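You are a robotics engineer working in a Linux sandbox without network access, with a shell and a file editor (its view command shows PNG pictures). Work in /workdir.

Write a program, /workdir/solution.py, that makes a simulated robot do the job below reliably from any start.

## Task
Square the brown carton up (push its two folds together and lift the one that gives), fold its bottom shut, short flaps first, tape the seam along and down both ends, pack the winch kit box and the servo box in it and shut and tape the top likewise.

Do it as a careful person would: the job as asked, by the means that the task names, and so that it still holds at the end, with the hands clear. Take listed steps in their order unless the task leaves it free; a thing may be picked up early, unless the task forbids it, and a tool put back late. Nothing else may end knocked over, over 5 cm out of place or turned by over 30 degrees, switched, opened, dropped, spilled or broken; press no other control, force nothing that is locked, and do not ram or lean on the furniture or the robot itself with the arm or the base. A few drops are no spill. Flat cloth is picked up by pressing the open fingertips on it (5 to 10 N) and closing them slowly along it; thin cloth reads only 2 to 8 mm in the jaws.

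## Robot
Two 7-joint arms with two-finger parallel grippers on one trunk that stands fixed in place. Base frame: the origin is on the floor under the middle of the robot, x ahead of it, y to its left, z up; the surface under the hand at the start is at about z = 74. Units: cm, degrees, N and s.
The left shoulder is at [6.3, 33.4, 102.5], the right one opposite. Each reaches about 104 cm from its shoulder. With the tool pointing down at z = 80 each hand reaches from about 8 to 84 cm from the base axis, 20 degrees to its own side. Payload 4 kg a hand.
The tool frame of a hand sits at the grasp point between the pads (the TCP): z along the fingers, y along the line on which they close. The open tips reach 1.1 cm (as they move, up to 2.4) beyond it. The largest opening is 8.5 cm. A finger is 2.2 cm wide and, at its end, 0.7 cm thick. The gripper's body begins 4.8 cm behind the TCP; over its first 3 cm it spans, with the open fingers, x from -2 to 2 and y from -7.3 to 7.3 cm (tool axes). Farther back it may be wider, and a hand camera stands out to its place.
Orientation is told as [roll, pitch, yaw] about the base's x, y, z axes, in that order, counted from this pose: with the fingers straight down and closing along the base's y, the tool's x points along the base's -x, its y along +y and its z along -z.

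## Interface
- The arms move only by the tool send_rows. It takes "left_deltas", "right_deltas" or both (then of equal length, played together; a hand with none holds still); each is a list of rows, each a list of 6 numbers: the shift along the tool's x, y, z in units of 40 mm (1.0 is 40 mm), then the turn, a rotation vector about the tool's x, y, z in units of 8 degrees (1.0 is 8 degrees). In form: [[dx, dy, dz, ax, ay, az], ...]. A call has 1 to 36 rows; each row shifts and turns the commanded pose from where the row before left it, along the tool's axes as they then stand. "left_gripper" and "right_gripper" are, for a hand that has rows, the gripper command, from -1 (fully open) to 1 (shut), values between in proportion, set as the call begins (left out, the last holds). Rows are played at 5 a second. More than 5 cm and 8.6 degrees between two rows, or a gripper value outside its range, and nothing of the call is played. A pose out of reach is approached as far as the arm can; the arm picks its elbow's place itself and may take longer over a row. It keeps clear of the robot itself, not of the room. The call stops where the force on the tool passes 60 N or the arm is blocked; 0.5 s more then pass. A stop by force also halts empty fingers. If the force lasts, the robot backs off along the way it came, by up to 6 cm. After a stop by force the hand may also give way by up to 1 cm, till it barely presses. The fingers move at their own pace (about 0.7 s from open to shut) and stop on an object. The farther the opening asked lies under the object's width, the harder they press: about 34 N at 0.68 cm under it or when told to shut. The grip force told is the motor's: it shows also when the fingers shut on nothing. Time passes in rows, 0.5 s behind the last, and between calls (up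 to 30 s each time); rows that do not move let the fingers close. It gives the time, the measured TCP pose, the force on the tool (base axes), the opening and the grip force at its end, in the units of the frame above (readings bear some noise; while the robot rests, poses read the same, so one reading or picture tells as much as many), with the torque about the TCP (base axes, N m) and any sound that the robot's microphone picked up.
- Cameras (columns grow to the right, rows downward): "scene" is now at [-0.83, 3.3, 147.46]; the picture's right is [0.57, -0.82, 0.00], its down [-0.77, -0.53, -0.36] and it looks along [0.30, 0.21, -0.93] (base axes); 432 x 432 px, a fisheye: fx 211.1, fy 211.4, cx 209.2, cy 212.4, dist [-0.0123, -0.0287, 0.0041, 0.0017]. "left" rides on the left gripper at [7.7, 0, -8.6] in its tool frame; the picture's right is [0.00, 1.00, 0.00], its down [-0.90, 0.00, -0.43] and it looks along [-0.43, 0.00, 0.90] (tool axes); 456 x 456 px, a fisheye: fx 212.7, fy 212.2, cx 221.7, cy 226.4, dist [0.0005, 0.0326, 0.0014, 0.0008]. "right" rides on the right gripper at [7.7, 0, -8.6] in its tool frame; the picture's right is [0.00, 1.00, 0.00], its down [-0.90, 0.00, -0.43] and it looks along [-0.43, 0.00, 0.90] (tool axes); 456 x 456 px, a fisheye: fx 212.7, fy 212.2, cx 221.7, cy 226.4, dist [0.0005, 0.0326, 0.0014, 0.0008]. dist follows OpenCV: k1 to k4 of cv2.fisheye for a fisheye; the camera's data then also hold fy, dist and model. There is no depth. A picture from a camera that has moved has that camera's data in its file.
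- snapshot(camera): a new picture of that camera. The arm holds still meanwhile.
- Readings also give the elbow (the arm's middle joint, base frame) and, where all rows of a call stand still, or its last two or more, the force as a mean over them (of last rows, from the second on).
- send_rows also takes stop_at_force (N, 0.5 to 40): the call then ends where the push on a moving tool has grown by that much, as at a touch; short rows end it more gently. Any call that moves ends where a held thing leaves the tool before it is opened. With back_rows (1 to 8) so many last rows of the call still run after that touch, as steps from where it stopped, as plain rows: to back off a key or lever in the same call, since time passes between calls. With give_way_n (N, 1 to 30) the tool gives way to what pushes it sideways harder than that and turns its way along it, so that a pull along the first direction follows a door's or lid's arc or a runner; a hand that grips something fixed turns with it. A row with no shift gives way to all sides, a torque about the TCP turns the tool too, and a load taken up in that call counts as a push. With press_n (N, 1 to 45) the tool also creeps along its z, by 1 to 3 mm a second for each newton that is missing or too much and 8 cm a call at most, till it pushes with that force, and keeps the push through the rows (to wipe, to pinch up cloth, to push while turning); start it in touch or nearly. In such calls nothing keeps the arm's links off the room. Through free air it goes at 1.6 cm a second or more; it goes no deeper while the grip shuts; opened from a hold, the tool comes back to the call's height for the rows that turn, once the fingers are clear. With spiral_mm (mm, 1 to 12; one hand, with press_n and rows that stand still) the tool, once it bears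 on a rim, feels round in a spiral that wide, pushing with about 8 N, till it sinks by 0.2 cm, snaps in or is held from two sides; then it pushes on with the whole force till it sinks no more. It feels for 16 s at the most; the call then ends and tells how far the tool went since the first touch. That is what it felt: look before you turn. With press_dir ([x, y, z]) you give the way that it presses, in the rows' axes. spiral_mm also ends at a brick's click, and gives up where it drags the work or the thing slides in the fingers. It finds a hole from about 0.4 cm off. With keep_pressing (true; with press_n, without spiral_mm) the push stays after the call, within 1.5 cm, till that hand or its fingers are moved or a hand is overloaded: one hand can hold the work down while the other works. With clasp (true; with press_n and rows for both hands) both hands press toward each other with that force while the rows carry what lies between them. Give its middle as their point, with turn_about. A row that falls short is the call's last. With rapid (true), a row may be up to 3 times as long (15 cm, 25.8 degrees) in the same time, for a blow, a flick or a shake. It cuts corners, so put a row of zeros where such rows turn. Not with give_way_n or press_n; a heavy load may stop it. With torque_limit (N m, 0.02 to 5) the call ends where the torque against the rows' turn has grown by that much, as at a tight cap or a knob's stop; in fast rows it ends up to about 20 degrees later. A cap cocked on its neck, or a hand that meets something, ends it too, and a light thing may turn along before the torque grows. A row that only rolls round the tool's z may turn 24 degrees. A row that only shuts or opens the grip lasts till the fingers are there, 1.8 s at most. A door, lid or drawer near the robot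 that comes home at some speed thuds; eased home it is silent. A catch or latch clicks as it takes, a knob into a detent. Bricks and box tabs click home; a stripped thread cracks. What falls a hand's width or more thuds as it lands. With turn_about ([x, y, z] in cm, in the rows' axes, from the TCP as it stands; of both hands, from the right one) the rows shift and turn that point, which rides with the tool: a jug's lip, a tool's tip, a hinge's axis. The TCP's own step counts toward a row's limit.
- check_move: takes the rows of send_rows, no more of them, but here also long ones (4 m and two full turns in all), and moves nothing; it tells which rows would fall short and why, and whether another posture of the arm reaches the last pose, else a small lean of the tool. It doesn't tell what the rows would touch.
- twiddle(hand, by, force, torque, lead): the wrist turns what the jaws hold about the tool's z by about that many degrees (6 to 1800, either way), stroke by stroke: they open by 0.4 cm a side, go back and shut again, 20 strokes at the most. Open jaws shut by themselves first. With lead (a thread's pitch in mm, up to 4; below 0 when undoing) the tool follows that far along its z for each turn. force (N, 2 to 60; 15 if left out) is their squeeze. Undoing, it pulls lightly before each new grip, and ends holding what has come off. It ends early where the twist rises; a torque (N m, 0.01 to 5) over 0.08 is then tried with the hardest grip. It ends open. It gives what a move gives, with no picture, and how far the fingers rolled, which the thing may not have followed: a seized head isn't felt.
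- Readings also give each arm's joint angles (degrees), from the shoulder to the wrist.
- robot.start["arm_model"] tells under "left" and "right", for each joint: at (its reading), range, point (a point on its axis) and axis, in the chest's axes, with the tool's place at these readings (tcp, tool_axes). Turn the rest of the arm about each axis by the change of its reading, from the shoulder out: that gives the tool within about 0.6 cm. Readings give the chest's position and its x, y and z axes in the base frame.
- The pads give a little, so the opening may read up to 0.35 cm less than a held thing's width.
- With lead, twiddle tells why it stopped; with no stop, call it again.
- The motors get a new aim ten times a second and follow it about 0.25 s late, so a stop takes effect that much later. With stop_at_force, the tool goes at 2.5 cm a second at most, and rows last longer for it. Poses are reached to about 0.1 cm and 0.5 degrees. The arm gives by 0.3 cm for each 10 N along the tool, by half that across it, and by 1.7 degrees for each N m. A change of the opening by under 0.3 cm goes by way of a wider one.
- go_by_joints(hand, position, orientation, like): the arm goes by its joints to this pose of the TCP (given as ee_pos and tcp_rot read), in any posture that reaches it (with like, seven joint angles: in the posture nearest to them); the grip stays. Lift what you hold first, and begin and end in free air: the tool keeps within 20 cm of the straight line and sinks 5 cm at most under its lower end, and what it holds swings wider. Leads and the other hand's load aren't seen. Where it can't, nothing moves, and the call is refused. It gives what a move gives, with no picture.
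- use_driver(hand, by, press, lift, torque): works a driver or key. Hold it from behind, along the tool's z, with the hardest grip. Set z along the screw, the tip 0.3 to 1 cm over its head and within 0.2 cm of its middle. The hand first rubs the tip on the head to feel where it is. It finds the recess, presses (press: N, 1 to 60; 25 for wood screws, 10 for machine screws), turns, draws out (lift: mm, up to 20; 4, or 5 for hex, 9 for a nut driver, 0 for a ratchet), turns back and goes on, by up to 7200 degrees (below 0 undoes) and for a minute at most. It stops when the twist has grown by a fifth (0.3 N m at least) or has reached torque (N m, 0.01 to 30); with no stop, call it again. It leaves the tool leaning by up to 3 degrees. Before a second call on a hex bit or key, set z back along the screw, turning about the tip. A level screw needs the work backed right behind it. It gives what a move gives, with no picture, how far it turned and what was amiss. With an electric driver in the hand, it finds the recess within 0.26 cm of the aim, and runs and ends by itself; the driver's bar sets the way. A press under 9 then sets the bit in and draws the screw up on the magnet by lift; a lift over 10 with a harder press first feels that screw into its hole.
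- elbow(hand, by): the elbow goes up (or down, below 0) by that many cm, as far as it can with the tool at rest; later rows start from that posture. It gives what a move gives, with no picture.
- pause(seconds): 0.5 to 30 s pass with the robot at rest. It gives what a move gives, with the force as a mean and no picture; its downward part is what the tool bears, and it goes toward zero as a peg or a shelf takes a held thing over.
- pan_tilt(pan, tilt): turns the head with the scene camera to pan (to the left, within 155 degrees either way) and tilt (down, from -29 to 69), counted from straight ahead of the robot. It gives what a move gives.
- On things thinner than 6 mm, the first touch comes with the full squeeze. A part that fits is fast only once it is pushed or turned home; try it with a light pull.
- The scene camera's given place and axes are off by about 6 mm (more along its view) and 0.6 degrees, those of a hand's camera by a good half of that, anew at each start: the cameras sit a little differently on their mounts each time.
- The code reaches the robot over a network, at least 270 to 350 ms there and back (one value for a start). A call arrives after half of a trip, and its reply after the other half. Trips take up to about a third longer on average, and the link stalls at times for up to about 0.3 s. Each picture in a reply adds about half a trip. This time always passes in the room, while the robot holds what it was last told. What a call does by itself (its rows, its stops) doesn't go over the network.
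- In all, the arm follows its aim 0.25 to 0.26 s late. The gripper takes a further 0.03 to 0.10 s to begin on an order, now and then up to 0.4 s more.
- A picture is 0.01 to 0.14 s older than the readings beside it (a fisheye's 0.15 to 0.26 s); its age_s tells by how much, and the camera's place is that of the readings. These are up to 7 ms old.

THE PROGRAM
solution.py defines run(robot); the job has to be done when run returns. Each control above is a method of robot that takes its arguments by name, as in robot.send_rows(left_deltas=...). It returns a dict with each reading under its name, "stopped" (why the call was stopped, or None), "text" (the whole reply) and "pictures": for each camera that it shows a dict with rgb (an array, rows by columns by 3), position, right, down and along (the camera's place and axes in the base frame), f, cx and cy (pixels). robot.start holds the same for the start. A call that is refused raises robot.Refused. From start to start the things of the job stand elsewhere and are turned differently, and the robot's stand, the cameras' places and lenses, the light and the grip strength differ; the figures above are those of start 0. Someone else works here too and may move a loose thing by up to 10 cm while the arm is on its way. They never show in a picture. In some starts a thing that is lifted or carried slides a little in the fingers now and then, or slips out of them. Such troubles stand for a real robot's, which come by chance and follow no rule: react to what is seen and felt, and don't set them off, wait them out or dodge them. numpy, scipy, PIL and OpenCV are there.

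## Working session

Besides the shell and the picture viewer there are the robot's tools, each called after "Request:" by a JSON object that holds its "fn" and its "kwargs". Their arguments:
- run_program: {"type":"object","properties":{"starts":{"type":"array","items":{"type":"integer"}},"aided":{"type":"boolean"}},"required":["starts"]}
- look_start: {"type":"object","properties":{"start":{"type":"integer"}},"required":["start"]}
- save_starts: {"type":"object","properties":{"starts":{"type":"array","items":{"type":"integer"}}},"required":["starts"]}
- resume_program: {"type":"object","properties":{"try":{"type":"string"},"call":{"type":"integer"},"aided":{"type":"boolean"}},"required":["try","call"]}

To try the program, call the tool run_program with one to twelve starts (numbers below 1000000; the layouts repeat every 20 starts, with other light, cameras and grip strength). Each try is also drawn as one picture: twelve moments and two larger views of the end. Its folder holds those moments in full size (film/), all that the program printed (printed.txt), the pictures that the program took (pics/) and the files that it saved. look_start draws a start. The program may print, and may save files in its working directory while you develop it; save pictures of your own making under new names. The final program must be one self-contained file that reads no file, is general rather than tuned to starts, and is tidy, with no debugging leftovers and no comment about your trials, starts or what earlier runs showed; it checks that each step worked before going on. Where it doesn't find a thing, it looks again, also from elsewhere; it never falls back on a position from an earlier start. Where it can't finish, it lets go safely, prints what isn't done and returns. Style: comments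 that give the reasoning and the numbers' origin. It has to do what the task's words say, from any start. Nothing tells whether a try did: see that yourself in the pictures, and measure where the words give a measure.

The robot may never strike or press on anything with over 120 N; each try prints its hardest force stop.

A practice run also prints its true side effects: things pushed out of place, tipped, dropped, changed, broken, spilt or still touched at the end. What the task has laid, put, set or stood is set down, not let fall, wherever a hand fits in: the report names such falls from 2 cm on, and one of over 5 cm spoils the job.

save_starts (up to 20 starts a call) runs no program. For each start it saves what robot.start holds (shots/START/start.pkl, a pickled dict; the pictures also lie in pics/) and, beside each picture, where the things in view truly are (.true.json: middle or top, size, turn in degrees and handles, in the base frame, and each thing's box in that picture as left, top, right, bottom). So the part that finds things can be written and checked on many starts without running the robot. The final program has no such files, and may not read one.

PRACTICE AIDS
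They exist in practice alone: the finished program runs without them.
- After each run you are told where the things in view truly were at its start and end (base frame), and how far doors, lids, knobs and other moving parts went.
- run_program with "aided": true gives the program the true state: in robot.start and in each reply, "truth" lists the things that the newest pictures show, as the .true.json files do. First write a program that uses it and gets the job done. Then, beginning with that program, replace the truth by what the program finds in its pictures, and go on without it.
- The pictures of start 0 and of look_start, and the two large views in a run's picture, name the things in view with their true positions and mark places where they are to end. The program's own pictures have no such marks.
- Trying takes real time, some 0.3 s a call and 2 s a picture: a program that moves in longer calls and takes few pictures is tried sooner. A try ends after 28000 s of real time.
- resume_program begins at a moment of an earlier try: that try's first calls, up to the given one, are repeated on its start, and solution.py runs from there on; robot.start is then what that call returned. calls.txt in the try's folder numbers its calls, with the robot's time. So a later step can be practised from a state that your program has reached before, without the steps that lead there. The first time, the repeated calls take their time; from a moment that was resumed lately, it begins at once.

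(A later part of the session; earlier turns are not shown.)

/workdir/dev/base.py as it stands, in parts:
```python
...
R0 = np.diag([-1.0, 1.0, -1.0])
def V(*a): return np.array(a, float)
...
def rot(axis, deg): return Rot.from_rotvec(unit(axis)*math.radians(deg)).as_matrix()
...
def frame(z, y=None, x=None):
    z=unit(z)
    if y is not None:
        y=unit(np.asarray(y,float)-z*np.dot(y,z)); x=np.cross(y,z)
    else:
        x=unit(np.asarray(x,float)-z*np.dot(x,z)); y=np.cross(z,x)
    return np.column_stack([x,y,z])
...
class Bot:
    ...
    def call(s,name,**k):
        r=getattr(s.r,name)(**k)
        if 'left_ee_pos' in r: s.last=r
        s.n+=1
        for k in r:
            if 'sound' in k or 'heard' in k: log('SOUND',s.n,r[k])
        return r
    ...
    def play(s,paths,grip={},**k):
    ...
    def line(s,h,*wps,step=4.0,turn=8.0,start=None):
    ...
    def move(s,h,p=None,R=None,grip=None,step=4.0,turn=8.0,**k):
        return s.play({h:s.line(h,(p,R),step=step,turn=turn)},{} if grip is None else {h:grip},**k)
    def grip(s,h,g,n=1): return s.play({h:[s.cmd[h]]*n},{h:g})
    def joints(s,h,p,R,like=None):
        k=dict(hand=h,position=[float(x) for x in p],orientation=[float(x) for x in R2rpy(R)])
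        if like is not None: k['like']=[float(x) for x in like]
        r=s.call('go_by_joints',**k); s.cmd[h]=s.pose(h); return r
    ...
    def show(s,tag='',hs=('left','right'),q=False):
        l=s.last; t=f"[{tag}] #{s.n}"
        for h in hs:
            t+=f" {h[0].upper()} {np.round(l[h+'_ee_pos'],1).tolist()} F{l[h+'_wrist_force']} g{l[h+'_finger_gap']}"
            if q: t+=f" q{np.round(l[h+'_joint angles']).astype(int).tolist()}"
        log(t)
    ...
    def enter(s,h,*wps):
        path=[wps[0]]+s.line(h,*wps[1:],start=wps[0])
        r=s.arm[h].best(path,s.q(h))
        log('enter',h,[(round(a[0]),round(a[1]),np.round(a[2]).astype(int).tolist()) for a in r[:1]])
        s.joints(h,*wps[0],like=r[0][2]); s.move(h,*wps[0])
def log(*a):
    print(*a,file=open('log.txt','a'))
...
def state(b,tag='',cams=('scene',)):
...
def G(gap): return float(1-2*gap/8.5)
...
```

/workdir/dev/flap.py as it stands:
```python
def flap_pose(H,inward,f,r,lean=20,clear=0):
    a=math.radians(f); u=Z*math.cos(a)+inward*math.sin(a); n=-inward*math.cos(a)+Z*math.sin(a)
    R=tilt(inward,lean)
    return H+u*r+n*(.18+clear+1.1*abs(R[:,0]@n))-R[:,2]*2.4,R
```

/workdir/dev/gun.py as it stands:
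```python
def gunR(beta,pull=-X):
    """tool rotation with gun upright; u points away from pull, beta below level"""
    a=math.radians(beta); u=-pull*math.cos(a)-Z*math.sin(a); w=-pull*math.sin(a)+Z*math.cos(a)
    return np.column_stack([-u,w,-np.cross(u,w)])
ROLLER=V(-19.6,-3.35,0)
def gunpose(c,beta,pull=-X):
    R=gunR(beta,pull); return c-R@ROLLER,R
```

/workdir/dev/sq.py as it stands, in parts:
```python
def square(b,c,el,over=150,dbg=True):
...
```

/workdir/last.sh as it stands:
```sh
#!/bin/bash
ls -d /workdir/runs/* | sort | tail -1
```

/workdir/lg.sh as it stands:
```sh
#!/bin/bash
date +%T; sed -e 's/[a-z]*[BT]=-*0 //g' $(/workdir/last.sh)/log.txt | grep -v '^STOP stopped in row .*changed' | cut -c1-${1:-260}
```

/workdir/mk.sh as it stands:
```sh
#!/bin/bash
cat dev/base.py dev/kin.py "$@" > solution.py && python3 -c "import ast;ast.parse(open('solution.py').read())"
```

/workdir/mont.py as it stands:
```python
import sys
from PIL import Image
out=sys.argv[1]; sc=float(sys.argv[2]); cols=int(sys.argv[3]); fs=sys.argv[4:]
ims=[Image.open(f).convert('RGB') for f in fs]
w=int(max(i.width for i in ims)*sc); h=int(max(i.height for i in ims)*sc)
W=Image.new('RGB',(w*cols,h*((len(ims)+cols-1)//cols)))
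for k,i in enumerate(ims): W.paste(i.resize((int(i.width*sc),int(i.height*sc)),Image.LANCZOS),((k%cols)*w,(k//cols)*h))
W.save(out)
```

```bash
cd /workdir
cat dev/e4.py | head -40; cat > dev/e15.py <<'EOF'
def swivel(b,c,el,to,deg):
    h='right'; ef=np.cross(el,Z)
    def pose(u):
        Q=rot(Z,deg*u); n=Q@-ef
        return V(*(c+(to-c)*u+n*7.67)[:2],96.2),frame(-Z,y=n)
    path=[pose(u) for u in np.linspace(0,1,25)]
    p,R=path[0]
    b.grip(h,G(4)); b.enter(h,(p+Z*10,R),*path[::3])
    b.move(h,p,R,step=2); b.grip(h,1); b.show('pinch'); state(b)
    b.play({h:path}); b.show('turned'); state(b)
    b.grip(h,G(3)); b.move(h,b.cmd[h][0]+Z*10); return state(b,'sw')
def run(robot):
    b=Bot(robot); S={'left':1,'right':-1}
    ef=rot(Z,-5)@X; el=np.cross(Z,ef)
    c=V(44.85,-12.7,0); to=V(47,-13,0)
    b.play({h:b.line(h,(b.cmd[h][0]+Z*10+Y*S[h]*10,None)) for h in S})
    T=swivel(b,c,el,to,95)
    c=(V(*T['brown carton front bottom flap']['centre'])+V(*T['brown carton back bottom flap']['centre']))/2; c[2]=91.72; log('c',c)
    P=lambda h,f,cl=0:flap_pose(c+S[h]*Y*7.67,-S[h]*Y,f,5.0,30,clear=cl)
    b.play({h:[b.cmd[h]] for h in S},{h:1 for h in S})
    for h in ('right','left'):
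        p,R=P(h,0,2); b.enter(h,(p+Z*8,R),(p,R),P(h,90))
    b.play({h:b.line(h,P(h,0,2),P(h,0,.3),step=2) for h in S})
    f0=0
    for f1 in (30,60,80,90,98,30):
        fs=np.arange(f0,f1+.1*np.sign(f1-f0),4*np.sign(f1-f0))
        b.play({h:[P(h,f) for f in fs]+[P(h,f1)]*4 for h in S}); log(f1,b.last['left_mean force'],b.last['right_mean force']); state(b,f'f{f1}'); f0=f1
    b.play({h:b.line(h,(b.cmd[h][0]+Z*10+Y*S[h]*10,None)) for h in S})
    # gun
    g=V(48,-48.9,76.9); u=rot(Z,14)@X; w=np.cross(Z,u)
    p=g-u*5.5-w*1.7; R=frame(-Z,y=w)
    b.grip('right',G(6)); b.joints('right',p+Z*14,R,like=[-67,52,-92,96,52,87,151]); b.move('right',p+Z*14,R)
    b.move('right',p,R,step=2); b.grip('right',1); b.held['right']=True; b.move('right',p+Z*30,step=2); b.show('gun',q=True)
    b.grip('left',G(6.5)); p=c-X*7; b.enter('left',(p+Z*12,R0),(p,R0),(p-X*10+Z*10+Y*10,R0))
    b.move('left',p+Z*7); b.move('left',p+Z*2.6,step=.4); b.show('hold'); state(b)
    b.move('left',p+Z*1.9,step=.2); b.show('hold'); state(b,'hold')
EOF
./mk.sh dev/flap.py dev/gun.py dev/e15.py
```

```text
def run(robot):
    b=Bot(robot); el=Y
    for tl,hl,tr,hr in ((5,.25,0,.95),(5,.25,-6,.3),(0,.1,0,.1),(0,.1,0,.95)):
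        T=state(b,'s'); c=V(*T['brown carton']['centre']); c[2]=74
        log('TRIAL',tl,hl,tr,hr)
        RL=tilt(-el,tl); RR=tilt(el,tr)
        pl=c+el*11.1-corner(RL)+Z*hl; pr=c-el*27-corner(RR)+Z*hr
        b.play({'left':b.line('left',(pl+Z*3+el*.5,RL),(pl+el*.5,RL),(pl,RL),step=2),'right':b.line('right',(pr+Z*3,RR),(pr,RR),step=2)}); b.show('at')
        b.move('right',pr+el*3,stop_at_force=4,step=.3)
        d=[float(x) for x in RR.T@el]
        for F in (10,20,30):
            b.move('right',b.cmd['right'][0]+Z*.8,RR,step=.2,press_n=F,press_dir=d); b.show(f'up{F}')
            T=state(b,f'u')
            if T['brown carton left wall']['now']>6: break
        b.move('right',b.cmd['right'][0]-Z*1,step=.5)
        b.move('right',b.cmd['right'][0]-el*2,step=.5)
        state(b,'rel')
        b.play({h:b.line(h,(b.cmd[h][0]+Z*4+el*s,None)) for h,s in (('left',1),('right',-1))})
```

Request:
{"fn": "resume_program", "kwargs": {"try": "runs/018_start12", "call": 79, "aided": true}}

```text
start 12: the program crashed; ended at 256 s after 21 calls; force stops 1, the hardest at 63 N; side effects: carton back bottom is still touched; carton front bottom is still touched; picture: runs/019_start12/film.png
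truly, at the start (base frame, cm): brown carton middle [45.1, -6.7, 74.2], turned -95.0 degrees; winch kit box middle [37.9, 28.0, 76.2], turned 30.0 degrees; brown carton inside top [40.6, -6.3, 81.8], turned -95.0 degrees; servo box middle [63.9, 11.1, 75.8], turned 85.0 degrees; brown carton back top flap middle [52.7, -22.4, 75.1], turned to 0.0 degrees (shut 90.0, open 0.0); brown carton back wall middle [43.8, -21.6, 75.1], turned to 178.0 degrees (shut 90.0, open 0.0); brown carton front top flap middle [53.9, -7.4, 74.2], turned to 0.0 degrees (shut 90.0, open 0.0); brown carton left top flap middle [53.8, -3.9, 74.8], turned to 0.0 degrees (shut 90.0, open 0.0); brown carton back bottom flap middle [35.0, -20.9, 75.1], turned to 0.0 degrees (shut 90.0, open 0.0); brown carton left wall middle [45.4, -3.2, 74.8], turned to 2.0 degrees (shut 90.0, open 0.0); brown carton front bottom flap middle [36.2, -6.0, 74.2], turned to 0.0 degrees (shut 90.0, open 0.0); brown carton left bottom flap middle [36.9, -2.5, 74.8], turned to 0.0 degrees (shut 90.0, open 0.0); carton leaflet middle [82.1, -16.5, 87.3], turned -84.0 degrees; red tape gun middle [48.0, -48.9, 76.9], turned 14.0 degrees; teal club t-shirt middle [80.1, 28.1, 77.8]
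truly, at the end (base frame, cm): brown carton middle [47.2, -20.1, 86.6], turned -3.0 degrees; winch kit box middle [37.9, 28.0, 76.2], turned 30.0 degrees; brown carton inside top [47.7, -12.5, 91.3], turned -3.0 degrees; servo box middle [63.9, 11.1, 75.8], turned 85.0 degrees; brown carton back bottom flap middle [48.1, -5.6, 95.8], turned to 9.5 degrees (shut 90.0, open 0.0); brown carton front bottom flap middle [47.3, -19.6, 95.5], turned to 10.3 degrees (shut 90.0, open 0.0); brown carton back wall middle [48.1, -4.7, 87.0], turned to 90.2 degrees (shut 90.0, open 0.0); brown carton left bottom flap middle [40.2, -12.1, 92.4], turned to 75.5 degrees (shut 90.0, open 0.0); brown carton right bottom flap middle [55.2, -12.9, 92.5], turned to 74.3 degrees (shut 90.0, open 0.0); brown carton left wall middle [36.5, -11.8, 86.8], turned to 89.8 degrees (shut 90.0, open 0.0); brown carton right wall middle [58.8, -13.0, 86.8], turned to 89.8 degrees (shut 90.0, open 0.0); brown carton back top flap middle [48.1, -4.5, 78.1], turned to -0.1 degrees (shut 90.0, open 0.0); brown carton front top flap middle [47.3, -19.8, 77.8], turned to 1.4 degrees (shut 90.0, open 0.0); brown carton left top flap middle [36.5, -11.6, 78.3], turned to 0.0 degrees (shut 90.0, open 0.0); brown carton right top flap middle [58.9, -12.8, 78.3], turned to -0.0 degrees (shut 90.0, open 0.0); red tape gun middle [48.0, -48.9, 76.9], turned 14.0 degrees
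truly, parts that move: brown carton back top flap turns from 90 (shut) to 0 (open) degrees: 0 at the start, -0.8 to 2 on the way, -0.1 at the end; brown carton back wall turns from 90 (shut) to 0 (open) degrees: 178 at the start, 90.1 to 178 on the way, 90.2 at the end; brown carton front top flap turns from 90 (shut) to 0 (open) degrees: 0 at the start, -0.8 to 1.5 on the way, 1.4 at the end; brown carton left top flap turns from 90 (shut) to 0 (open) degrees: 0 at the start, 0 to 0 on the way, 0 at the end; brown carton back bottom flap turns from 90 (shut) to 0 (open) degrees: 0 at the start, 0 to 10.5 on the way, 9.5 at the end; brown carton left wall turns from 90 (shut) to 0 (open) degrees: 2 at the start, 2 to 89.9 on the way, 89.8 at the end; brown carton front bottom flap turns from 90 (shut) to 0 (open) degrees: 0 at the start, -0.1 to 10.7 on the way, 10.3 at the end; brown carton left bottom flap turns from 90 (shut) to 0 (open) degrees: 0 at the start, 0 to 135.6 on the way, 75.5 at the end
Traceback (most recent call last):
  File "solution.py", line 221, in run
    b.play({h:[P(h,f) for f in fs]+[P(h,f1)]*4 for h in S}); log(f1,b.last['left_mean force'],b.last['right_mean force']); state(b,f'f{f1}'); f0=f1
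                                                                    ~~~~~~^^^^^^^^^^^^^^^^^^^
KeyError: 'left_mean force'
```

```bash
cd /workdir; ./lg.sh 220; tail -1 $(./last.sh)/calls.txt
```

```text
19:11:53
enter right [(34, 38, [21, 10, -16, 93, 3, 77, -132])]
[pinch] #6 L [46.1, 10.3, 109.2] F[0.3, 0.7, 0.8] g0.03 R [37.2, -12.1, 96.2] F[0.4, 0.6, -0.9] g0.36
<> backW=93 frontT=1 leftB=75 leftW=87 rightB=74 rightW=87 | [37.2, -11.8, 86.6] yaw -95.0 tilt 90
[turned] #7 L [46.1, 10.3, 109.2] F[-0.3, 0.5, 0.3] g0.03 R [47.1, -20.6, 96.2] F[0.3, -0.7, 2.1] g0.36
<> backW=93 leftB=75 leftW=87 rightB=73 rightW=87 | [46.8, -20.6, 86.6] yaw 0.0 tilt 90
<sw> backW=93 leftB=75 leftW=87 rightB=73 rightW=87 | [46.8, -20.6, 86.6] yaw 0.0 tilt 90
c [ 47.15 -12.9   91.72]
enter right [(35, 40, [-34, 19, -32, 90, -20, 76, -82])]
enter left [(35, 41, [-16, 58, -103, 83, -129, -76, 15])]
LAG left 1.9 [-10.9, 62.0, -94.5, 87.8, -123.3, -67.7, 11.4] 
LAG right 1.9 [-26.6, 22.7, -29.5, 100.5, -20.3, 59.9, -81.5] 
30 [-2.15, 31.63, 13.36] [-2.58, -32.13, 5.19]
<f30> backB=10 backT=2 backW=90 frontB=11 leftB=76 leftW=90 rightB=74 rightW=90 | [47.0, -20.6, 86.6] yaw -3.0 tilt 90
STOP stopped in row 7 (left hand): the force on the tool passed its limit a
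100 255.5 s send_rows
```

```bash
cd /workdir
sed -n 78,100p runs/019_start12/calls.txt | tr '\n' ';'; cat > dev/e16.py <<'EOF'
def run(robot):
    b=Bot(robot)
    ef=rot(Z,-5)@X; el=np.cross(Z,ef)
    c=V(44.85,-12.7,91.35); S={'left':1,'right':-1}
    P=lambda h,f,cl=0:flap_pose(c+S[h]*el*11.15,-S[h]*el,f,5.5,clear=cl)
    def go(f0,f1): b.play({h:[P(h,f) for f in np.linspace(f0,f1,12)] for h in S})
    go(0,60)
    for k in range(4):
        go(60,139); b.show(); state(b); go(139,60); state(b)
    go(60,139); b.call('pause',seconds=30); b.call('pause',seconds=30); go(139,60); state(b)
    go(60,139); b.play({h:[P(h,60)] for h in S},rapid=True); state(b); state(b); state(b)
EOF
./mk.sh dev/flap.py dev/e16.py
```

```text
78 213.2 s send_rows;79 213.6 s snapshot;80 215.4 s send_rows;81 216.9 s send_rows;82 222.3 s go_by_joints;83 223.3 s send_rows;84 225.4 s send_rows;85 226.8 s send_rows;86 227.1 s snapshot;87 233.1 s send_rows;88 233.5 s snapshot;89 235.1 s send_rows;90 236.5 s send_rows;91 236.8 s snapshot;92 238.4 s send_rows;93 243.1 s go_by_joints;94 244.1 s send_rows;95 246.5 s go_by_joints;96 247.5 s send_rows;97 249.6 s send_rows;98 252.8 s send_rows;99 253.1 s snapshot;100 255.5 s send_rows;
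```

Request:
{"fn": "resume_program", "kwargs": {"try": "runs/018_start12", "call": 79, "aided": true}}

```text
start 12: the program ran to its end; ended at 322 s after 27 calls; force stops 0; side effects: none; picture: runs/020_start12/film.png
truly, at the start (base frame, cm): brown carton middle [45.1, -6.7, 74.2], turned -95.0 degrees; winch kit box middle [37.9, 28.0, 76.2], turned 30.0 degrees; brown carton inside top [40.6, -6.3, 81.8], turned -95.0 degrees; servo box middle [63.9, 11.1, 75.8], turned 85.0 degrees; brown carton back top flap middle [52.7, -22.4, 75.1], turned to 0.0 degrees (shut 90.0, open 0.0); brown carton back wall middle [43.8, -21.6, 75.1], turned to 178.0 degrees (shut 90.0, open 0.0); brown carton front top flap middle [53.9, -7.4, 74.2], turned to 0.0 degrees (shut 90.0, open 0.0); brown carton left top flap middle [53.8, -3.9, 74.8], turned to 0.0 degrees (shut 90.0, open 0.0); brown carton back bottom flap middle [35.0, -20.9, 75.1], turned to 0.0 degrees (shut 90.0, open 0.0); brown carton left wall middle [45.4, -3.2, 74.8], turned to 2.0 degrees (shut 90.0, open 0.0); brown carton front bottom flap middle [36.2, -6.0, 74.2], turned to 0.0 degrees (shut 90.0, open 0.0); brown carton left bottom flap middle [36.9, -2.5, 74.8], turned to 0.0 degrees (shut 90.0, open 0.0); carton leaflet middle [82.1, -16.5, 87.3], turned -84.0 degrees; red tape gun middle [48.0, -48.9, 76.9], turned 14.0 degrees; teal club t-shirt middle [80.1, 28.1, 77.8]
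truly, at the end (base frame, cm): brown carton middle [37.3, -11.7, 86.6], turned -96.0 degrees; winch kit box middle [37.9, 28.0, 76.2], turned 30.0 degrees; brown carton inside top [44.9, -12.5, 91.1], turned -96.0 degrees; servo box middle [63.9, 11.1, 75.8], turned 85.0 degrees; brown carton right bottom flap middle [44.3, -20.2, 91.8], turned to 82.5 degrees (shut 90.0, open 0.0); brown carton left bottom flap middle [45.5, -5.4, 91.7], turned to 83.8 degrees (shut 90.0, open 0.0); brown carton right wall middle [43.8, -23.9, 86.6], turned to 87.5 degrees (shut 90.0, open 0.0); brown carton back bottom flap middle [52.5, -13.8, 95.5], turned to 0.0 degrees (shut 90.0, open 0.0); brown carton left wall middle [46.0, -1.7, 86.6], turned to 87.5 degrees (shut 90.0, open 0.0); brown carton front bottom flap middle [37.3, -11.7, 95.5], turned to 0.0 degrees (shut 90.0, open 0.0); brown carton back wall middle [52.5, -13.8, 86.6], turned to 92.5 degrees (shut 90.0, open 0.0); brown carton right top flap middle [43.8, -23.9, 78.2], turned to -0.0 degrees (shut 90.0, open 0.0); brown carton left top flap middle [46.0, -1.7, 78.2], turned to -0.0 degrees (shut 90.0, open 0.0); brown carton back top flap middle [52.5, -13.8, 77.8], turned to 0.6 degrees (shut 90.0, open 0.0); brown carton front top flap middle [37.3, -11.7, 77.8], turned to 0.9 degrees (shut 90.0, open 0.0); red tape gun middle [48.0, -48.9, 76.9], turned 14.0 degrees
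truly, parts that move: brown carton back top flap turns from 90 (shut) to 0 (open) degrees: 0 at the start, 0 to 0.9 on the way, 0.6 at the end; brown carton back wall turns from 90 (shut) to 0 (open) degrees: 178 at the start, 92.4 to 178 on the way, 92.5 at the end; brown carton front top flap turns from 90 (shut) to 0 (open) degrees: 0 at the start, 0 to 1.2 on the way, 0.9 at the end; brown carton left top flap turns from 90 (shut) to 0 (open) degrees: 0 at the start, 0 to 0 on the way, -0 at the end; brown carton back bottom flap turns from 90 (shut) to 0 (open) degrees: 0 at the start, 0 to 0 on the way, 0 at the end; brown carton left wall turns from 90 (shut) to 0 (open) degrees: 2 at the start, 2 to 87.6 on the way, 87.5 at the end; brown carton front bottom flap turns from 90 (shut) to 0 (open) degrees: 0 at the start, 0 to 0 on the way, 0 at the end; brown carton left bottom flap turns from 90 (shut) to 0 (open) degrees: 0 at the start, 0 to 139 on the way, 83.8 at the end
```

```bash
cd /workdir; ./lg.sh 220; tail -1 $(./last.sh)/calls.txt
```

```text
19:17:50
[] #2 L [45.6, -5.4, 90.2] F[-0.3, -0.9, 2.4] g0.03 R [44.2, -20.0, 90.3] F[0.8, 1.0, 2.8] g0.02
<> backW=93 frontT=1 leftB=139 leftW=87 rightB=137 rightW=87 | [37.3, -11.8, 86.6] yaw -95.0 tilt 90
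<> backW=92 frontT=1 leftB=80 leftW=88 rightB=78 rightW=88 | [37.2, -11.8, 86.6] yaw -95.0 tilt 90
[] #4 L [45.5, -5.4, 90.3] F[-0.3, -2.6, 1.5] g0.03 R [44.2, -20.2, 90.2] F[1.0, 2.3, 2.2] g0.02
<> backW=93 frontT=1 leftB=138 leftW=87 rightB=138 rightW=87 | [37.3, -11.7, 86.6] yaw -95.0 tilt 90
<> backW=92 frontT=1 leftB=81 leftW=88 rightB=80 rightW=88 | [37.3, -11.7, 86.6] yaw -95.0 tilt 90
[] #6 L [45.6, -5.3, 90.3] F[-1.4, -0.9, 2.0] g0.03 R [44.2, -20.1, 90.4] F[0.2, 0.8, 2.8] g0.02
<> backW=92 frontT=1 leftB=139 leftW=88 rightB=136 rightW=88 | [37.3, -11.7, 86.6] yaw -95.0 tilt 90
<> backW=92 frontT=1 leftB=82 leftW=88 rightB=81 rightW=88 | [37.3, -11.7, 86.6] yaw -95.0 tilt 90
[] #8 L [45.5, -5.3, 90.3] F[0.3, -1.5, 3.2] g0.03 R [44.2, -20.2, 90.3] F[0.7, 1.7, 3.6] g0.02
<> backW=93 frontT=1 leftB=138 leftW=87 rightB=138 rightW=87 | [37.3, -11.7, 86.6] yaw -95.0 tilt 90
<> backW=93 frontT=1 leftB=82 leftW=87 rightB=82 rightW=87 | [37.3, -11.7, 86.6] yaw -95.0 tilt 90
<> backT=1 backW=92 frontT=1 leftB=84 leftW=88 rightB=82 rightW=88 | [37.4, -11.7, 86.6] yaw -96.0 tilt 90
<> backT=1 backW=92 frontT=1 leftB=84 leftW=88 rightB=82 rightW=88 | [37.3, -11.7, 86.6] yaw -96.0 tilt 90
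<> backT=1 backW=92 frontT=1 leftB=84 leftW=88 rightB=82 rightW=88 | [37.3, -11.7, 86.6] yaw -96.0 tilt 90
<> backT=1 backW=92 frontT=1 leftB=84 leftW=88 rightB=82 rightW=88 | [37.3, -11.7, 86.6] yaw -96.0 tilt 90
106 321.3 s snapshot
```

```bash
cd /workdir; cat > dev/e16.py <<'EOF'
def run(robot):
    b=Bot(robot)
    ef=rot(Z,-5)@X; el=np.cross(Z,ef)
    c=V(44.85,-12.7,91.35); S={'left':1,'right':-1}
    P=lambda h,f,cl=0:flap_pose(c+S[h]*el*11.15,-S[h]*el,f,5.5,np.interp(f,[100,150,165],[20,8,3]),clear=cl)
    def go(f0,f1,**k): b.play({h:[P(h,f) for f in np.linspace(f0,f1,16)] for h in S},**k)
    go(0,60)
    for f in (145,152,160,168):
        go(60,f); b.show(); state(b); go(f,60); state(b)
EOF
./mk.sh dev/flap.py dev/e16.py
```

```text
(no output)
```

Request:
{"fn": "resume_program", "kwargs": {"try": "runs/018_start12", "call": 79, "aided": true}}

```text
start 12: the program ran to its end; ended at 254 s after 17 calls; force stops 0; side effects: none; picture: runs/021_start12/film.png
truly, at the start (base frame, cm): brown carton middle [45.1, -6.7, 74.2], turned -95.0 degrees; winch kit box middle [37.9, 28.0, 76.2], turned 30.0 degrees; brown carton inside top [40.6, -6.3, 81.8], turned -95.0 degrees; servo box middle [63.9, 11.1, 75.8], turned 85.0 degrees; brown carton back top flap middle [52.7, -22.4, 75.1], turned to 0.0 degrees (shut 90.0, open 0.0); brown carton back wall middle [43.8, -21.6, 75.1], turned to 178.0 degrees (shut 90.0, open 0.0); brown carton front top flap middle [53.9, -7.4, 74.2], turned to 0.0 degrees (shut 90.0, open 0.0); brown carton left top flap middle [53.8, -3.9, 74.8], turned to 0.0 degrees (shut 90.0, open 0.0); brown carton back bottom flap middle [35.0, -20.9, 75.1], turned to 0.0 degrees (shut 90.0, open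 0.0); brown carton left wall middle [45.4, -3.2, 74.8], turned to 2.0 degrees (shut 90.0, open 0.0); brown carton front bottom flap middle [36.2, -6.0, 74.2], turned to 0.0 degrees (shut 90.0, open 0.0); brown carton left bottom flap middle [36.9, -2.5, 74.8], turned to 0.0 degrees (shut 90.0, open 0.0); carton leaflet middle [82.1, -16.5, 87.3], turned -84.0 degrees; red tape gun middle [48.0, -48.9, 76.9], turned 14.0 degrees; teal club t-shirt middle [80.1, 28.1, 77.8]
truly, at the end (base frame, cm): brown carton middle [37.2, -11.6, 86.6], turned -96.0 degrees; winch kit box middle [37.9, 28.0, 76.2], turned 30.0 degrees; brown carton inside top [44.8, -12.4, 91.1], turned -96.0 degrees; servo box middle [63.9, 11.1, 75.8], turned 85.0 degrees; brown carton left bottom flap middle [45.4, -5.3, 90.5], turned to 102.0 degrees (shut 90.0, open 0.0); brown carton right bottom flap middle [44.1, -20.2, 90.5], turned to 102.2 degrees (shut 90.0, open 0.0); brown carton back bottom flap middle [52.4, -13.9, 95.5], turned to -0.0 degrees (shut 90.0, open 0.0); brown carton front bottom flap middle [37.2, -11.6, 95.5], turned to -0.0 degrees (shut 90.0, open 0.0); brown carton left wall middle [46.0, -1.6, 86.6], turned to 87.4 degrees (shut 90.0, open 0.0); brown carton right wall middle [43.6, -23.9, 86.6], turned to 87.4 degrees (shut 90.0, open 0.0); brown carton back wall middle [52.4, -13.9, 86.6], turned to 92.6 degrees (shut 90.0, open 0.0); brown carton left top flap middle [46.0, -1.6, 78.2], turned to -0.0 degrees (shut 90.0, open 0.0); brown carton right top flap middle [43.5, -23.9, 78.2], turned to -0.0 degrees (shut 90.0, open 0.0); brown carton front top flap middle [37.2, -11.6, 77.8], turned to 0.6 degrees (shut 90.0, open 0.0); brown carton back top flap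 middle [52.3, -13.9, 77.8], turned to 1.1 degrees (shut 90.0, open 0.0); red tape gun middle [48.0, -48.9, 76.9], turned 14.0 degrees
truly, parts that move: brown carton back top flap turns from 90 (shut) to 0 (open) degrees: 0 at the start, 0 to 1.2 on the way, 1.1 at the end; brown carton back wall turns from 90 (shut) to 0 (open) degrees: 178 at the start, 92.5 to 178 on the way, 92.6 at the end; brown carton front top flap turns from 90 (shut) to 0 (open) degrees: 0 at the start, 0 to 1.1 on the way, 0.6 at the end; brown carton left top flap turns from 90 (shut) to 0 (open) degrees: 0 at the start, 0 to 0 on the way, -0 at the end; brown carton back bottom flap turns from 90 (shut) to 0 (open) degrees: 0 at the start, 0 to 0 on the way, -0 at the end; brown carton left wall turns from 90 (shut) to 0 (open) degrees: 2 at the start, 2 to 87.5 on the way, 87.4 at the end; brown carton front bottom flap turns from 90 (shut) to 0 (open) degrees: 0 at the start, 0 to 0 on the way, -0 at the end; brown carton left bottom flap turns from 90 (shut) to 0 (open) degrees: 0 at the start, 0 to 166.5 on the way, 102 at the end
```

```bash
cd /workdir; ./lg.sh 220; tail -18 $(./last.sh)/calls.txt | tr '\n' ';'
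```

```text
19:20:22
[] #2 L [45.6, -5.4, 90.0] F[-1.6, -0.7, 2.5] g0.03 R [44.4, -20.0, 89.9] F[1.5, 1.1, 2.6] g0.02
<> backT=1 backW=93 frontT=1 leftB=144 leftW=87 rightB=142 rightW=87 | [37.3, -11.8, 86.6] yaw -95.0 tilt 90
<> backT=1 backW=92 frontT=1 leftB=81 leftW=88 rightB=80 rightW=88 | [37.3, -11.8, 86.6] yaw -95.0 tilt 90
[] #4 L [45.5, -5.0, 89.6] F[-0.4, -0.6, 2.4] g0.03 R [44.2, -20.3, 89.5] F[0.3, 1.5, 3.3] g0.02
<> backT=1 backW=93 frontT=1 leftB=151 leftW=87 rightB=148 rightW=87 | [37.3, -11.8, 86.6] yaw -95.0 tilt 90
<> backT=1 backW=93 frontT=1 leftB=87 leftW=87 rightB=85 rightW=87 | [37.3, -11.8, 86.6] yaw -95.0 tilt 90
[] #6 L [45.5, -4.5, 89.1] F[-0.2, -2.0, 2.3] g0.03 R [44.2, -20.9, 89.1] F[-1.6, 1.8, 1.4] g0.02
<> backT=1 backW=93 frontT=1 leftB=159 leftW=87 rightB=158 rightW=87 | [37.2, -11.7, 86.6] yaw -95.0 tilt 90
<> backT=1 backW=93 frontT=1 leftB=95 leftW=87 rightB=96 rightW=87 | [37.2, -11.7, 86.6] yaw -96.0 tilt 90
[] #8 L [45.6, -4.0, 88.7] F[-0.4, -2.5, 2.3] g0.03 R [44.3, -21.6, 88.7] F[-1.6, 1.5, 1.6] g0.02
<> backT=1 backW=93 frontT=1 leftB=166 leftW=87 rightB=166 rightW=87 | [37.2, -11.6, 86.6] yaw -95.0 tilt 90
<> backT=1 backW=93 frontT=1 leftB=102 leftW=87 rightB=102 rightW=87 | [37.2, -11.6, 86.6] yaw -96.0 tilt 90
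79 213.6 s snapshot;80 217.8 s send_rows;81 221.9 s send_rows;82 222.2 s snapshot;83 226.4 s send_rows;84 226.8 s snapshot;85 231.0 s send_rows;86 231.3 s snapshot;87 235.5 s send_rows;88 235.8 s snapshot;89 240.1 s send_rows;90 240.4 s snapshot;91 244.6 s send_rows;92 244.9 s snapshot;93 249.2 s send_rows;94 249.5 s snapshot;95 253.7 s send_rows;96 254.0 s snapshot;
```

```bash
cd /workdir
sed -i "s/log(f1,b.last\['left_mean force'\],b.last\['right_mean force'\])/b.show(f1)/" dev/e15.py; ./mk.sh dev/flap.py dev/gun.py dev/e15.py
```

```text
(no output)
```

Request:
{"fn": "resume_program", "kwargs": {"try": "runs/021_start12", "call": 92, "aided": true}}

```text
start 12: the program ran to its end; ended at 354 s after 45 calls; force stops 0; side effects: carton back bottom is still touched; carton front bottom is still touched; tape gun is still touched; picture: runs/022_start12/film.png
truly, at the start (base frame, cm): brown carton middle [45.1, -6.7, 74.2], turned -95.0 degrees; winch kit box middle [37.9, 28.0, 76.2], turned 30.0 degrees; brown carton inside top [40.6, -6.3, 81.8], turned -95.0 degrees; servo box middle [63.9, 11.1, 75.8], turned 85.0 degrees; brown carton back top flap middle [52.7, -22.4, 75.1], turned to 0.0 degrees (shut 90.0, open 0.0); brown carton back wall middle [43.8, -21.6, 75.1], turned to 178.0 degrees (shut 90.0, open 0.0); brown carton front top flap middle [53.9, -7.4, 74.2], turned to 0.0 degrees (shut 90.0, open 0.0); brown carton left top flap middle [53.8, -3.9, 74.8], turned to 0.0 degrees (shut 90.0, open 0.0); brown carton back bottom flap middle [35.0, -20.9, 75.1], turned to 0.0 degrees (shut 90.0, open 0.0); brown carton left wall middle [45.4, -3.2, 74.8], turned to 2.0 degrees (shut 90.0, open 0.0); brown carton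 front bottom flap middle [36.2, -6.0, 74.2], turned to 0.0 degrees (shut 90.0, open 0.0); brown carton left bottom flap middle [36.9, -2.5, 74.8], turned to 0.0 degrees (shut 90.0, open 0.0); carton leaflet middle [82.1, -16.5, 87.3], turned -84.0 degrees; red tape gun middle [48.0, -48.9, 76.9], turned 14.0 degrees; teal club t-shirt middle [80.1, 28.1, 77.8]
truly, at the end (base frame, cm): brown carton middle [46.8, -20.4, 86.6], turned 1.0 degrees; winch kit box middle [37.9, 28.0, 76.2], turned 30.0 degrees; brown carton inside top [46.7, -12.8, 91.1], turned 1.0 degrees; servo box middle [63.9, 11.1, 75.8], turned 85.0 degrees; brown carton left bottom flap middle [39.6, -13.0, 91.2], turned to 91.4 degrees (shut 90.0, open 0.0); brown carton front bottom flap middle [46.7, -16.6, 92.1], turned to 83.4 degrees (shut 90.0, open 0.0); red tape gun middle [48.5, -48.8, 107.0], turned 14.0 degrees; brown carton left wall middle [35.8, -12.8, 86.6], turned to 87.5 degrees (shut 90.0, open 0.0); brown carton back bottom flap middle [47.3, -8.9, 92.2], turned to 82.8 degrees (shut 90.0, open 0.0); brown carton back wall middle [47.3, -5.1, 86.6], turned to 92.5 degrees (shut 90.0, open 0.0); brown carton left top flap middle [35.8, -12.8, 78.1], turned to -0.0 degrees (shut 90.0, open 0.0); brown carton front top flap middle [46.8, -20.4, 77.8], turned to 0.3 degrees (shut 90.0, open 0.0); brown carton right wall middle [58.2, -12.6, 86.6], turned to 87.5 degrees (shut 90.0, open 0.0); folded club t-shirt middle [49.0, -81.3, 77.1], turned -89.0 degrees; carton leaflet middle [82.1, -16.5, 87.3], turned -84.0 degrees; folded club t-shirt middle [49.8, -80.8, 75.0], turned -91.0 degrees
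truly, parts that move: brown carton back top flap turns from 90 (shut) to 0 (open) degrees: 0 at the start, 0 to 1 on the way, 1 at the end; brown carton back wall turns from 90 (shut) to 0 (open) degrees: 178 at the start, 92.5 to 178 on the way, 92.5 at the end; brown carton front top flap turns from 90 (shut) to 0 (open) degrees: 0 at the start, 0 to 1.1 on the way, 0.3 at the end; brown carton left top flap turns from 90 (shut) to 0 (open) degrees: 0 at the start, 0 to 0 on the way, -0 at the end; brown carton back bottom flap turns from 90 (shut) to 0 (open) degrees: 0 at the start, 0 to 90.3 on the way, 82.8 at the end; brown carton left wall turns from 90 (shut) to 0 (open) degrees: 2 at the start, 2 to 87.5 on the way, 87.5 at the end; brown carton front bottom flap turns from 90 (shut) to 0 (open) degrees: 0 at the start, -0.2 to 90.3 on the way, 83.4 at the end; brown carton left bottom flap turns from 90 (shut) to 0 (open) degrees: 0 at the start, 0 to 158.6 on the way, 91.4 at the end
```

```bash
cd /workdir; ./lg.sh 220; tail -1 $(./last.sh)/calls.txt
```

```text
19:26:10
enter right [(34, 38, [21, 10, -16, 93, 3, 77, -132])]
[pinch] #6 L [45.5, 4.4, 106.8] F[0.9, 0.5, 0.3] g0.03 R [37.3, -12.0, 96.2] F[0.2, 0.0, 0.8] g0.38
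<> backW=93 frontT=1 leftB=95 leftW=87 rightB=95 rightW=87 | [37.4, -11.7, 86.6] yaw -95.0 tilt 90
[turned] #7 L [45.5, 4.4, 106.8] F[-0.2, 0.7, 0.6] g0.03 R [47.0, -20.8, 96.2] F[-0.5, -0.2, 0.3] g0.38
<> backW=93 leftB=93 leftW=87 rightB=92 rightW=87 | [46.6, -20.8, 86.6] yaw 0.0 tilt 90
<sw> backW=93 leftB=93 leftW=87 rightB=92 rightW=87 | [46.6, -20.8, 86.6] yaw 0.0 tilt 90
c [ 46.9  -13.1   91.72]
enter right [(35, 40, [-34, 19, -33, 90, -20, 76, -81])]
enter left [(36, 42, [-16, 58, -103, 84, -129, -75, 14])]
[30] #16 L [46.9, -5.8, 98.6] F[1.1, 6.3, 0.8] g0.03 R [47.0, -20.3, 98.6] F[-0.4, -7.3, -0.4] g0.02
<f30> backB=28 backW=93 frontB=26 leftB=93 leftW=87 rightB=92 rightW=87 | [46.7, -20.6, 86.8] yaw 0.0 tilt 90
[60] #17 L [46.9, -8.3, 96.7] F[1.4, 4.1, 3.1] g0.03 R [47.0, -17.8, 96.6] F[1.2, -3.8, 3.6] g0.02
<f60> backB=59 backW=92 frontB=56 leftB=92 leftW=88 rightB=90 rightW=88 | [46.8, -20.4, 86.6] yaw 1.0 tilt 90
[80] #18 L [46.9, -8.8, 95.6] F[-1.5, 4.9, 5.4] g0.03 R [47.0, -17.3, 95.6] F[-0.4, -5.7, 7.3] g0.02
<f80> backB=74 backW=93 frontB=71 leftB=92 leftW=87 rightB=90 rightW=87 | [46.7, -20.5, 86.6] yaw 1.0 tilt 90
[90] #19 L [47.0, -9.2, 95.0] F[-1.3, 4.5, 5.1] g0.03 R [47.0, -17.1, 95.0] F[-0.2, -3.9, 7.2] g0.02
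<f90> backB=82 backW=93 frontB=82 leftB=92 leftW=87 rightB=90 rightW=87 | [46.7, -20.4, 86.6] yaw 1.0 tilt 90
[98] #20 L [46.9, -9.3, 94.4] F[1.6, 3.0, 4.1] g0.03 R [47.0, -17.0, 94.4] F[-0.8, -3.0, 8.2] g0.02
<f98> backB=90 backW=93 frontB=90 leftB=91 leftW=87 rightB=90 rightW=87 | [46.7, -20.4, 86.6] yaw 1.0 tilt 90
[30] #21 L [46.9, -6.1, 98.6] F[-0.8, 0.6, 0.3] g0.03 R [46.9, -19.8, 98.4] F[-0.4, -0.2, -0.9] g0.02
<f30> backB=50 backW=92 frontB=50 leftB=91 leftW=88 rightB=90 rightW=88 | [46.8, -20.4, 86.6] yaw 1.0 tilt 90
[gun] #28 L [46.9, 3.9, 108.6] F[-0.5, -0.5, -0.8] g0.03 q[-23, 57, -106, 85, -133, -78, 19] R [43.3, -51.8, 107.0] F[-0.4, 0.0, -4.1] g2.15 q[-68, 56, -110, 83, 56, 111, 167]
enter left [(20, 26, [38, 43, -40, 53, 26, 91, 112])]
[hold] #33 L [40.0, -12.9, 94.7] F[0.5, -0.6, 7.6] g6.58 R [43.3, -51.9, 107.0] F[0.1, 0.3, -4.5] g2.15
<> backB=76 backW=92 frontB=76 leftB=91 leftW=88 rightB=90 rightW=88 | [46.8, -20.4, 86.6] yaw 1.0 tilt 90
[hold] #34 L [40.0, -13.0, 94.1] F[0.1, 0.5, 9.3] g6.61 R [43.3, -51.9, 107.0] F[0.2, 0.5, -5.4] g2.15
<hold> backB=83 backW=92 frontB=83 leftB=91 leftW=88 rightB=90 rightW=88 | [46.8, -20.4, 86.6] yaw 1.0 tilt 90
137 354.0 s snapshot
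```

```bash
cd /workdir
python3 - <<'EOF'
s=open('dev/base.py').read()
s=s.replace("""        for k in r:
            if 'sound' in k or 'heard' in k: log('SOUND',s.n,r[k])""","""        ex=[l for l in r.get('text','').split('\\n') if not l.startswith(('left_','right_','time_s','chest','head','truth','left joints','right joints','stopped')) and l.strip()]
        if ex: log('TEXT',s.n,ex[:3])""")
open('dev/base.py','w').write(s)
EOF
cat > dev/e17.py <<'EOF'
def run(robot):
    b=Bot(robot); b.held['right']=True
    b.play({'left':[b.cmd['left']]*5},press_n=16,keep_pressing=True); b.show('press')
    y=-12.8; xe=58.3; zt=91.9
    g=lambda x,z,be:gunpose(V(x,y,z),be)
    p,R=g(xe+4,100,90)
    b.move('right',V(p[0]-8,-40,118),step=3); b.move('right',p,R,step=3); b.show('up',q=True); state(b,'t0')
    b.move('right',*g(xe+3,87,90),step=2); b.move('right',*g(xe+.5,87,90),step=.3,stop_at_force=3); b.show('wall'); state(b,'t1',('scene','right'))
    b.move('right',*g(xe+.9,87,90),step=.3); b.show('wall')
    b.move('right',*g(xe+.9,zt,90),step=.5); b.show('corner'); state(b,'t2')
    b.play({'right':[g(xe+.9*math.cos(a),zt+.9*math.sin(a),90) for a in np.radians(np.arange(10,91,10))]}); b.show('top'); state(b,'t3')
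    b.move('right',*g(xe-7,zt+.9,90),step=.5); b.show('top'); T=state(b,'t4',('scene','right','left')); log(list(T))
    b.move('right',*g(xe-2,zt+8,90),step=1); b.show('lift'); T=state(b,'t5',('scene','right','left')); log(list(T))
EOF
./mk.sh dev/gun.py dev/e17.py
```

```text
(no output)
```

Request:
{"fn": "resume_program", "kwargs": {"try": "runs/022_start12", "call": 137, "aided": true}}

```text
start 12: the program ran to its end; ended at 378 s after 21 calls; force stops 0; side effects: carton back bottom is still touched; carton front bottom is still touched; tape gun is still touched; picture: runs/023_start12/film.png
truly, at the start (base frame, cm): brown carton middle [45.1, -6.7, 74.2], turned -95.0 degrees; winch kit box middle [37.9, 28.0, 76.2], turned 30.0 degrees; brown carton inside top [40.6, -6.3, 81.8], turned -95.0 degrees; servo box middle [63.9, 11.1, 75.8], turned 85.0 degrees; brown carton back top flap middle [52.7, -22.4, 75.1], turned to 0.0 degrees (shut 90.0, open 0.0); brown carton back wall middle [43.8, -21.6, 75.1], turned to 178.0 degrees (shut 90.0, open 0.0); brown carton front top flap middle [53.9, -7.4, 74.2], turned to 0.0 degrees (shut 90.0, open 0.0); brown carton left top flap middle [53.8, -3.9, 74.8], turned to 0.0 degrees (shut 90.0, open 0.0); brown carton back bottom flap middle [35.0, -20.9, 75.1], turned to 0.0 degrees (shut 90.0, open 0.0); brown carton left wall middle [45.4, -3.2, 74.8], turned to 2.0 degrees (shut 90.0, open 0.0); brown carton front bottom flap middle [36.2, -6.0, 74.2], turned to 0.0 degrees (shut 90.0, open 0.0); brown carton left bottom flap middle [36.9, -2.5, 74.8], turned to 0.0 degrees (shut 90.0, open 0.0); carton leaflet middle [82.1, -16.5, 87.3], turned -84.0 degrees; red tape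 gun middle [48.0, -48.9, 76.9], turned 14.0 degrees; teal club t-shirt middle [80.1, 28.1, 77.8]
truly, at the end (base frame, cm): brown carton middle [46.7, -20.7, 86.6], turned 0.0 degrees; winch kit box middle [37.9, 28.0, 76.2], turned 30.0 degrees; brown carton inside top [46.7, -13.0, 91.1], turned 0.0 degrees; servo box middle [63.9, 11.1, 75.8], turned 85.0 degrees; brown carton left bottom flap middle [39.6, -13.2, 91.2], turned to 91.4 degrees (shut 90.0, open 0.0); brown carton front bottom flap middle [46.7, -16.9, 91.7], turned to 90.3 degrees (shut 90.0, open 0.0); brown carton left wall middle [35.8, -13.0, 86.6], turned to 87.4 degrees (shut 90.0, open 0.0); brown carton back bottom flap middle [47.3, -9.2, 91.7], turned to 90.3 degrees (shut 90.0, open 0.0); red tape gun middle [49.2, -41.4, 116.2], turned 11.0 degrees; brown carton back wall middle [47.3, -5.4, 86.6], turned to 92.6 degrees (shut 90.0, open 0.0); brown carton right bottom flap middle [54.4, -12.9, 91.3], turned to 90.5 degrees (shut 90.0, open 0.0); brown carton left top flap middle [35.8, -13.0, 78.1], turned to -0.0 degrees (shut 90.0, open 0.0); brown carton front top flap middle [46.7, -20.7, 77.8], turned to 0.9 degrees (shut 90.0, open 0.0); brown carton right wall middle [58.2, -13.0, 86.6], turned to 87.4 degrees (shut 90.0, open 0.0); brown carton right top flap middle [58.2, -13.0, 78.2], turned to -0.0 degrees (shut 90.0, open 0.0); carton leaflet middle [82.1, -16.5, 87.3], turned -84.0 degrees
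truly, parts that move: brown carton back top flap turns from 90 (shut) to 0 (open) degrees: 0 at the start, 0 to 1 on the way, 0.8 at the end; brown carton back wall turns from 90 (shut) to 0 (open) degrees: 178 at the start, 92.5 to 178 on the way, 92.6 at the end; brown carton front top flap turns from 90 (shut) to 0 (open) degrees: 0 at the start, 0 to 1 on the way, 0.9 at the end; brown carton left top flap turns from 90 (shut) to 0 (open) degrees: 0 at the start, 0 to 0 on the way, -0 at the end; brown carton back bottom flap turns from 90 (shut) to 0 (open) degrees: 0 at the start, 0 to 90.3 on the way, 90.3 at the end; brown carton left wall turns from 90 (shut) to 0 (open) degrees: 2 at the start, 2 to 87.5 on the way, 87.4 at the end; brown carton front bottom flap turns from 90 (shut) to 0 (open) degrees: 0 at the start, -0.2 to 90.3 on the way, 90.3 at the end; brown carton left bottom flap turns from 90 (shut) to 0 (open) degrees: 0 at the start, 0 to 95.4 on the way, 91.4 at the end
```

```bash
cd /workdir; ./lg.sh 420; tail -1 $(./last.sh)/calls.txt;  r=$(./last.sh); python3 mont.py tmp/m.png 1 3 $r/t1_scene.png $r/t1_right.png $r/t4_scene.png $r/t4_right.png $r/t5_scene.png $r/t5_right.png
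```

```text
19:32:04
[press] #1 L [40.0, -13.0, 93.4] F[-0.9, 1.3, 12.8] g6.72 R [43.3, -51.8, 106.9] F[0.2, -0.1, -4.5] g2.18
TEXT 2 ['right hand out of reach, approached as far as the arm can: row 8 (row 8: joint 6, 7 at its end (1 is at the shoulder); short by 2.8 cm and 0.0 degrees)']
LAG right 2.6 [-33.9, 45.3, -86.1, 44.7, 53.4, 117.9, 175.4] 
TEXT 3 ['right hand out of reach, approached as far as the arm can: row 1 (row 1: joint 6, 7 at its end (1 is at the shoulder); short by 0.8 cm and 4.0 degrees)']
LAG right 29.4 [-31.5, 44.2, -78.7, 41.5, 47.4, 117.7, 175.0] 
[up] #3 L [40.0, -13.0, 93.4] F[0.0, 0.6, 15.4] g6.79 q[36, 46, -38, 67, 27, 75, 109] R [55.9, -40.4, 116.6] F[0.1, 0.0, -3.5] g2.18 q[-32, 44, -79, 42, 47, 118, 175]
<t0> backB=90 backW=93 frontB=90 leftB=91 leftW=87 rightB=90 rightW=87 | [46.7, -20.7, 86.6] yaw 0.0 tilt 90
TEXT 4 ['right hand out of reach, approached as far as the arm can: row 1 (row 1: joint 6, 7 at its end (1 is at the shoulder); short by 1.1 cm and 0.0 degrees)']
LAG right 30.1 [-30.4, 44.7, -78.2, 40.4, 48.1, 117.5, 175.4] 
TEXT 5 ['right hand out of reach, approached as far as the arm can: row 6 (row 6: joint 6, 7 at its end (1 is at the shoulder); short by 0.5 cm and 0.0 degrees)']
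LAG right 30.6 [-32.5, 45.6, -80.8, 41.4, 49.9, 117.0, 175.3] 
[wall] #5 L [40.0, -13.0, 93.4] F[0.0, 0.5, 15.3] g6.79 R [56.8, -41.5, 116.0] F[0.4, 0.3, -4.3] g2.18
<t1> backB=90 backW=93 frontB=90 frontT=1 leftB=91 leftW=87 rightB=90 rightW=87 | [46.7, -20.7, 86.6] yaw 0.0 tilt 90
LAG right 30.4 [-32.4, 45.4, -80.8, 41.9, 49.6, 116.8, 174.8] 
[wall] #6 L [40.0, -13.0, 93.4] F[-0.5, 0.6, 16.2] g6.79 R [56.7, -41.1, 116.1] F[0.5, -1.0, -4.5] g2.18
LAG right 31.4 [-43.2, 42.3, -87.1, 54.8, 45.0, 113.8, 170.3] 
[corner] #7 L [40.0, -13.0, 93.4] F[-1.0, 1.1, 15.8] g6.79 R [51.8, -41.9, 116.1] F[0.3, -0.1, -4.0] g2.18
<t2> backB=90 backW=93 frontB=90 frontT=1 leftB=91 leftW=87 rightB=90 rightW=87 | [46.7, -20.7, 86.6] yaw 0.0 tilt 90
LAG right 32.3 [-45.5, 42.1, -87.7, 55.5, 44.7, 113.7, 171.5] 
[top] #8 L [40.0, -13.0, 93.4] F[-2.2, 0.2, 15.5] g6.79 R [51.2, -43.1, 116.2] F[-0.7, -0.2, -4.4] g2.18
<t3> backB=90 backW=93 frontB=90 frontT=1 leftB=91 leftW=87 rightB=90 rightW=87 | [46.7, -20.7, 86.6] yaw 0.0 tilt 90
TEXT 9 ['right hand out of reach, approached as far as the arm can: row 11 (row 11: joint 6, 7 at its end (1 is at the shoulder); short by 0.7 cm and 0.0 degrees)']
LAG right 35.2 [-47.0, 46.7, -92.9, 51.2, 52.6, 117.6, 175.6] 
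[top] #9 L [40.0, -13.0, 93.4] F[-0.4, 0.6, 15.5] g6.79 R [52.0, -47.7, 115.8] F[0.6, 0.7, -3.4] g2.18
<t4> backB=90 backW=93 frontB=90 frontT=1 leftB=91 leftW=87 rightB=90 rightW=87 | [46.7, -20.7, 86.6] yaw 0.0 tilt 90
['brown carton', 'winch kit box', 'brown carton inside', 'servo box', 'brown carton left bottom flap', 'brown carton front bottom flap', 'brown carton left wall', 'brown carton back bottom flap', 'red tape gun', 'brown carton back wall', 'brown carton right bottom flap', 'brown carton left top flap', 'brown carton front top flap', 'brown carton right wall', 'brown carton right top flap', 'carton leaflet']
LAG right 35.3 [-60.8, 41.6, -102.5, 70.1, 42.7, 112.7, 165.3] 
[lift] #10 L [40.0, -13.0, 93.4] F[-0.7, -0.2, 15.8] g6.79 R [43.9, -44.2, 116.1] F[-0.2, 0.1, -3.9] g2.18
<t5> backB=90 backW=93 frontB=90 frontT=1 leftB=91 leftW=87 rightB=90 rightW=87 | [46.7, -20.7, 86.6] yaw 0.0 tilt 90
['brown carton', 'winch kit box', 'brown carton inside', 'servo box', 'brown carton left bottom flap', 'brown carton front bottom flap', 'brown carton left wall', 'brown carton back bottom flap', 'red tape gun', 'brown carton back wall', 'brown carton right bottom flap', 'brown carton left top flap', 'brown carton front top flap', 'brown carton right wall', 'brown carton right top flap', 'carton leaflet']
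158 377.4 s snapshot
```

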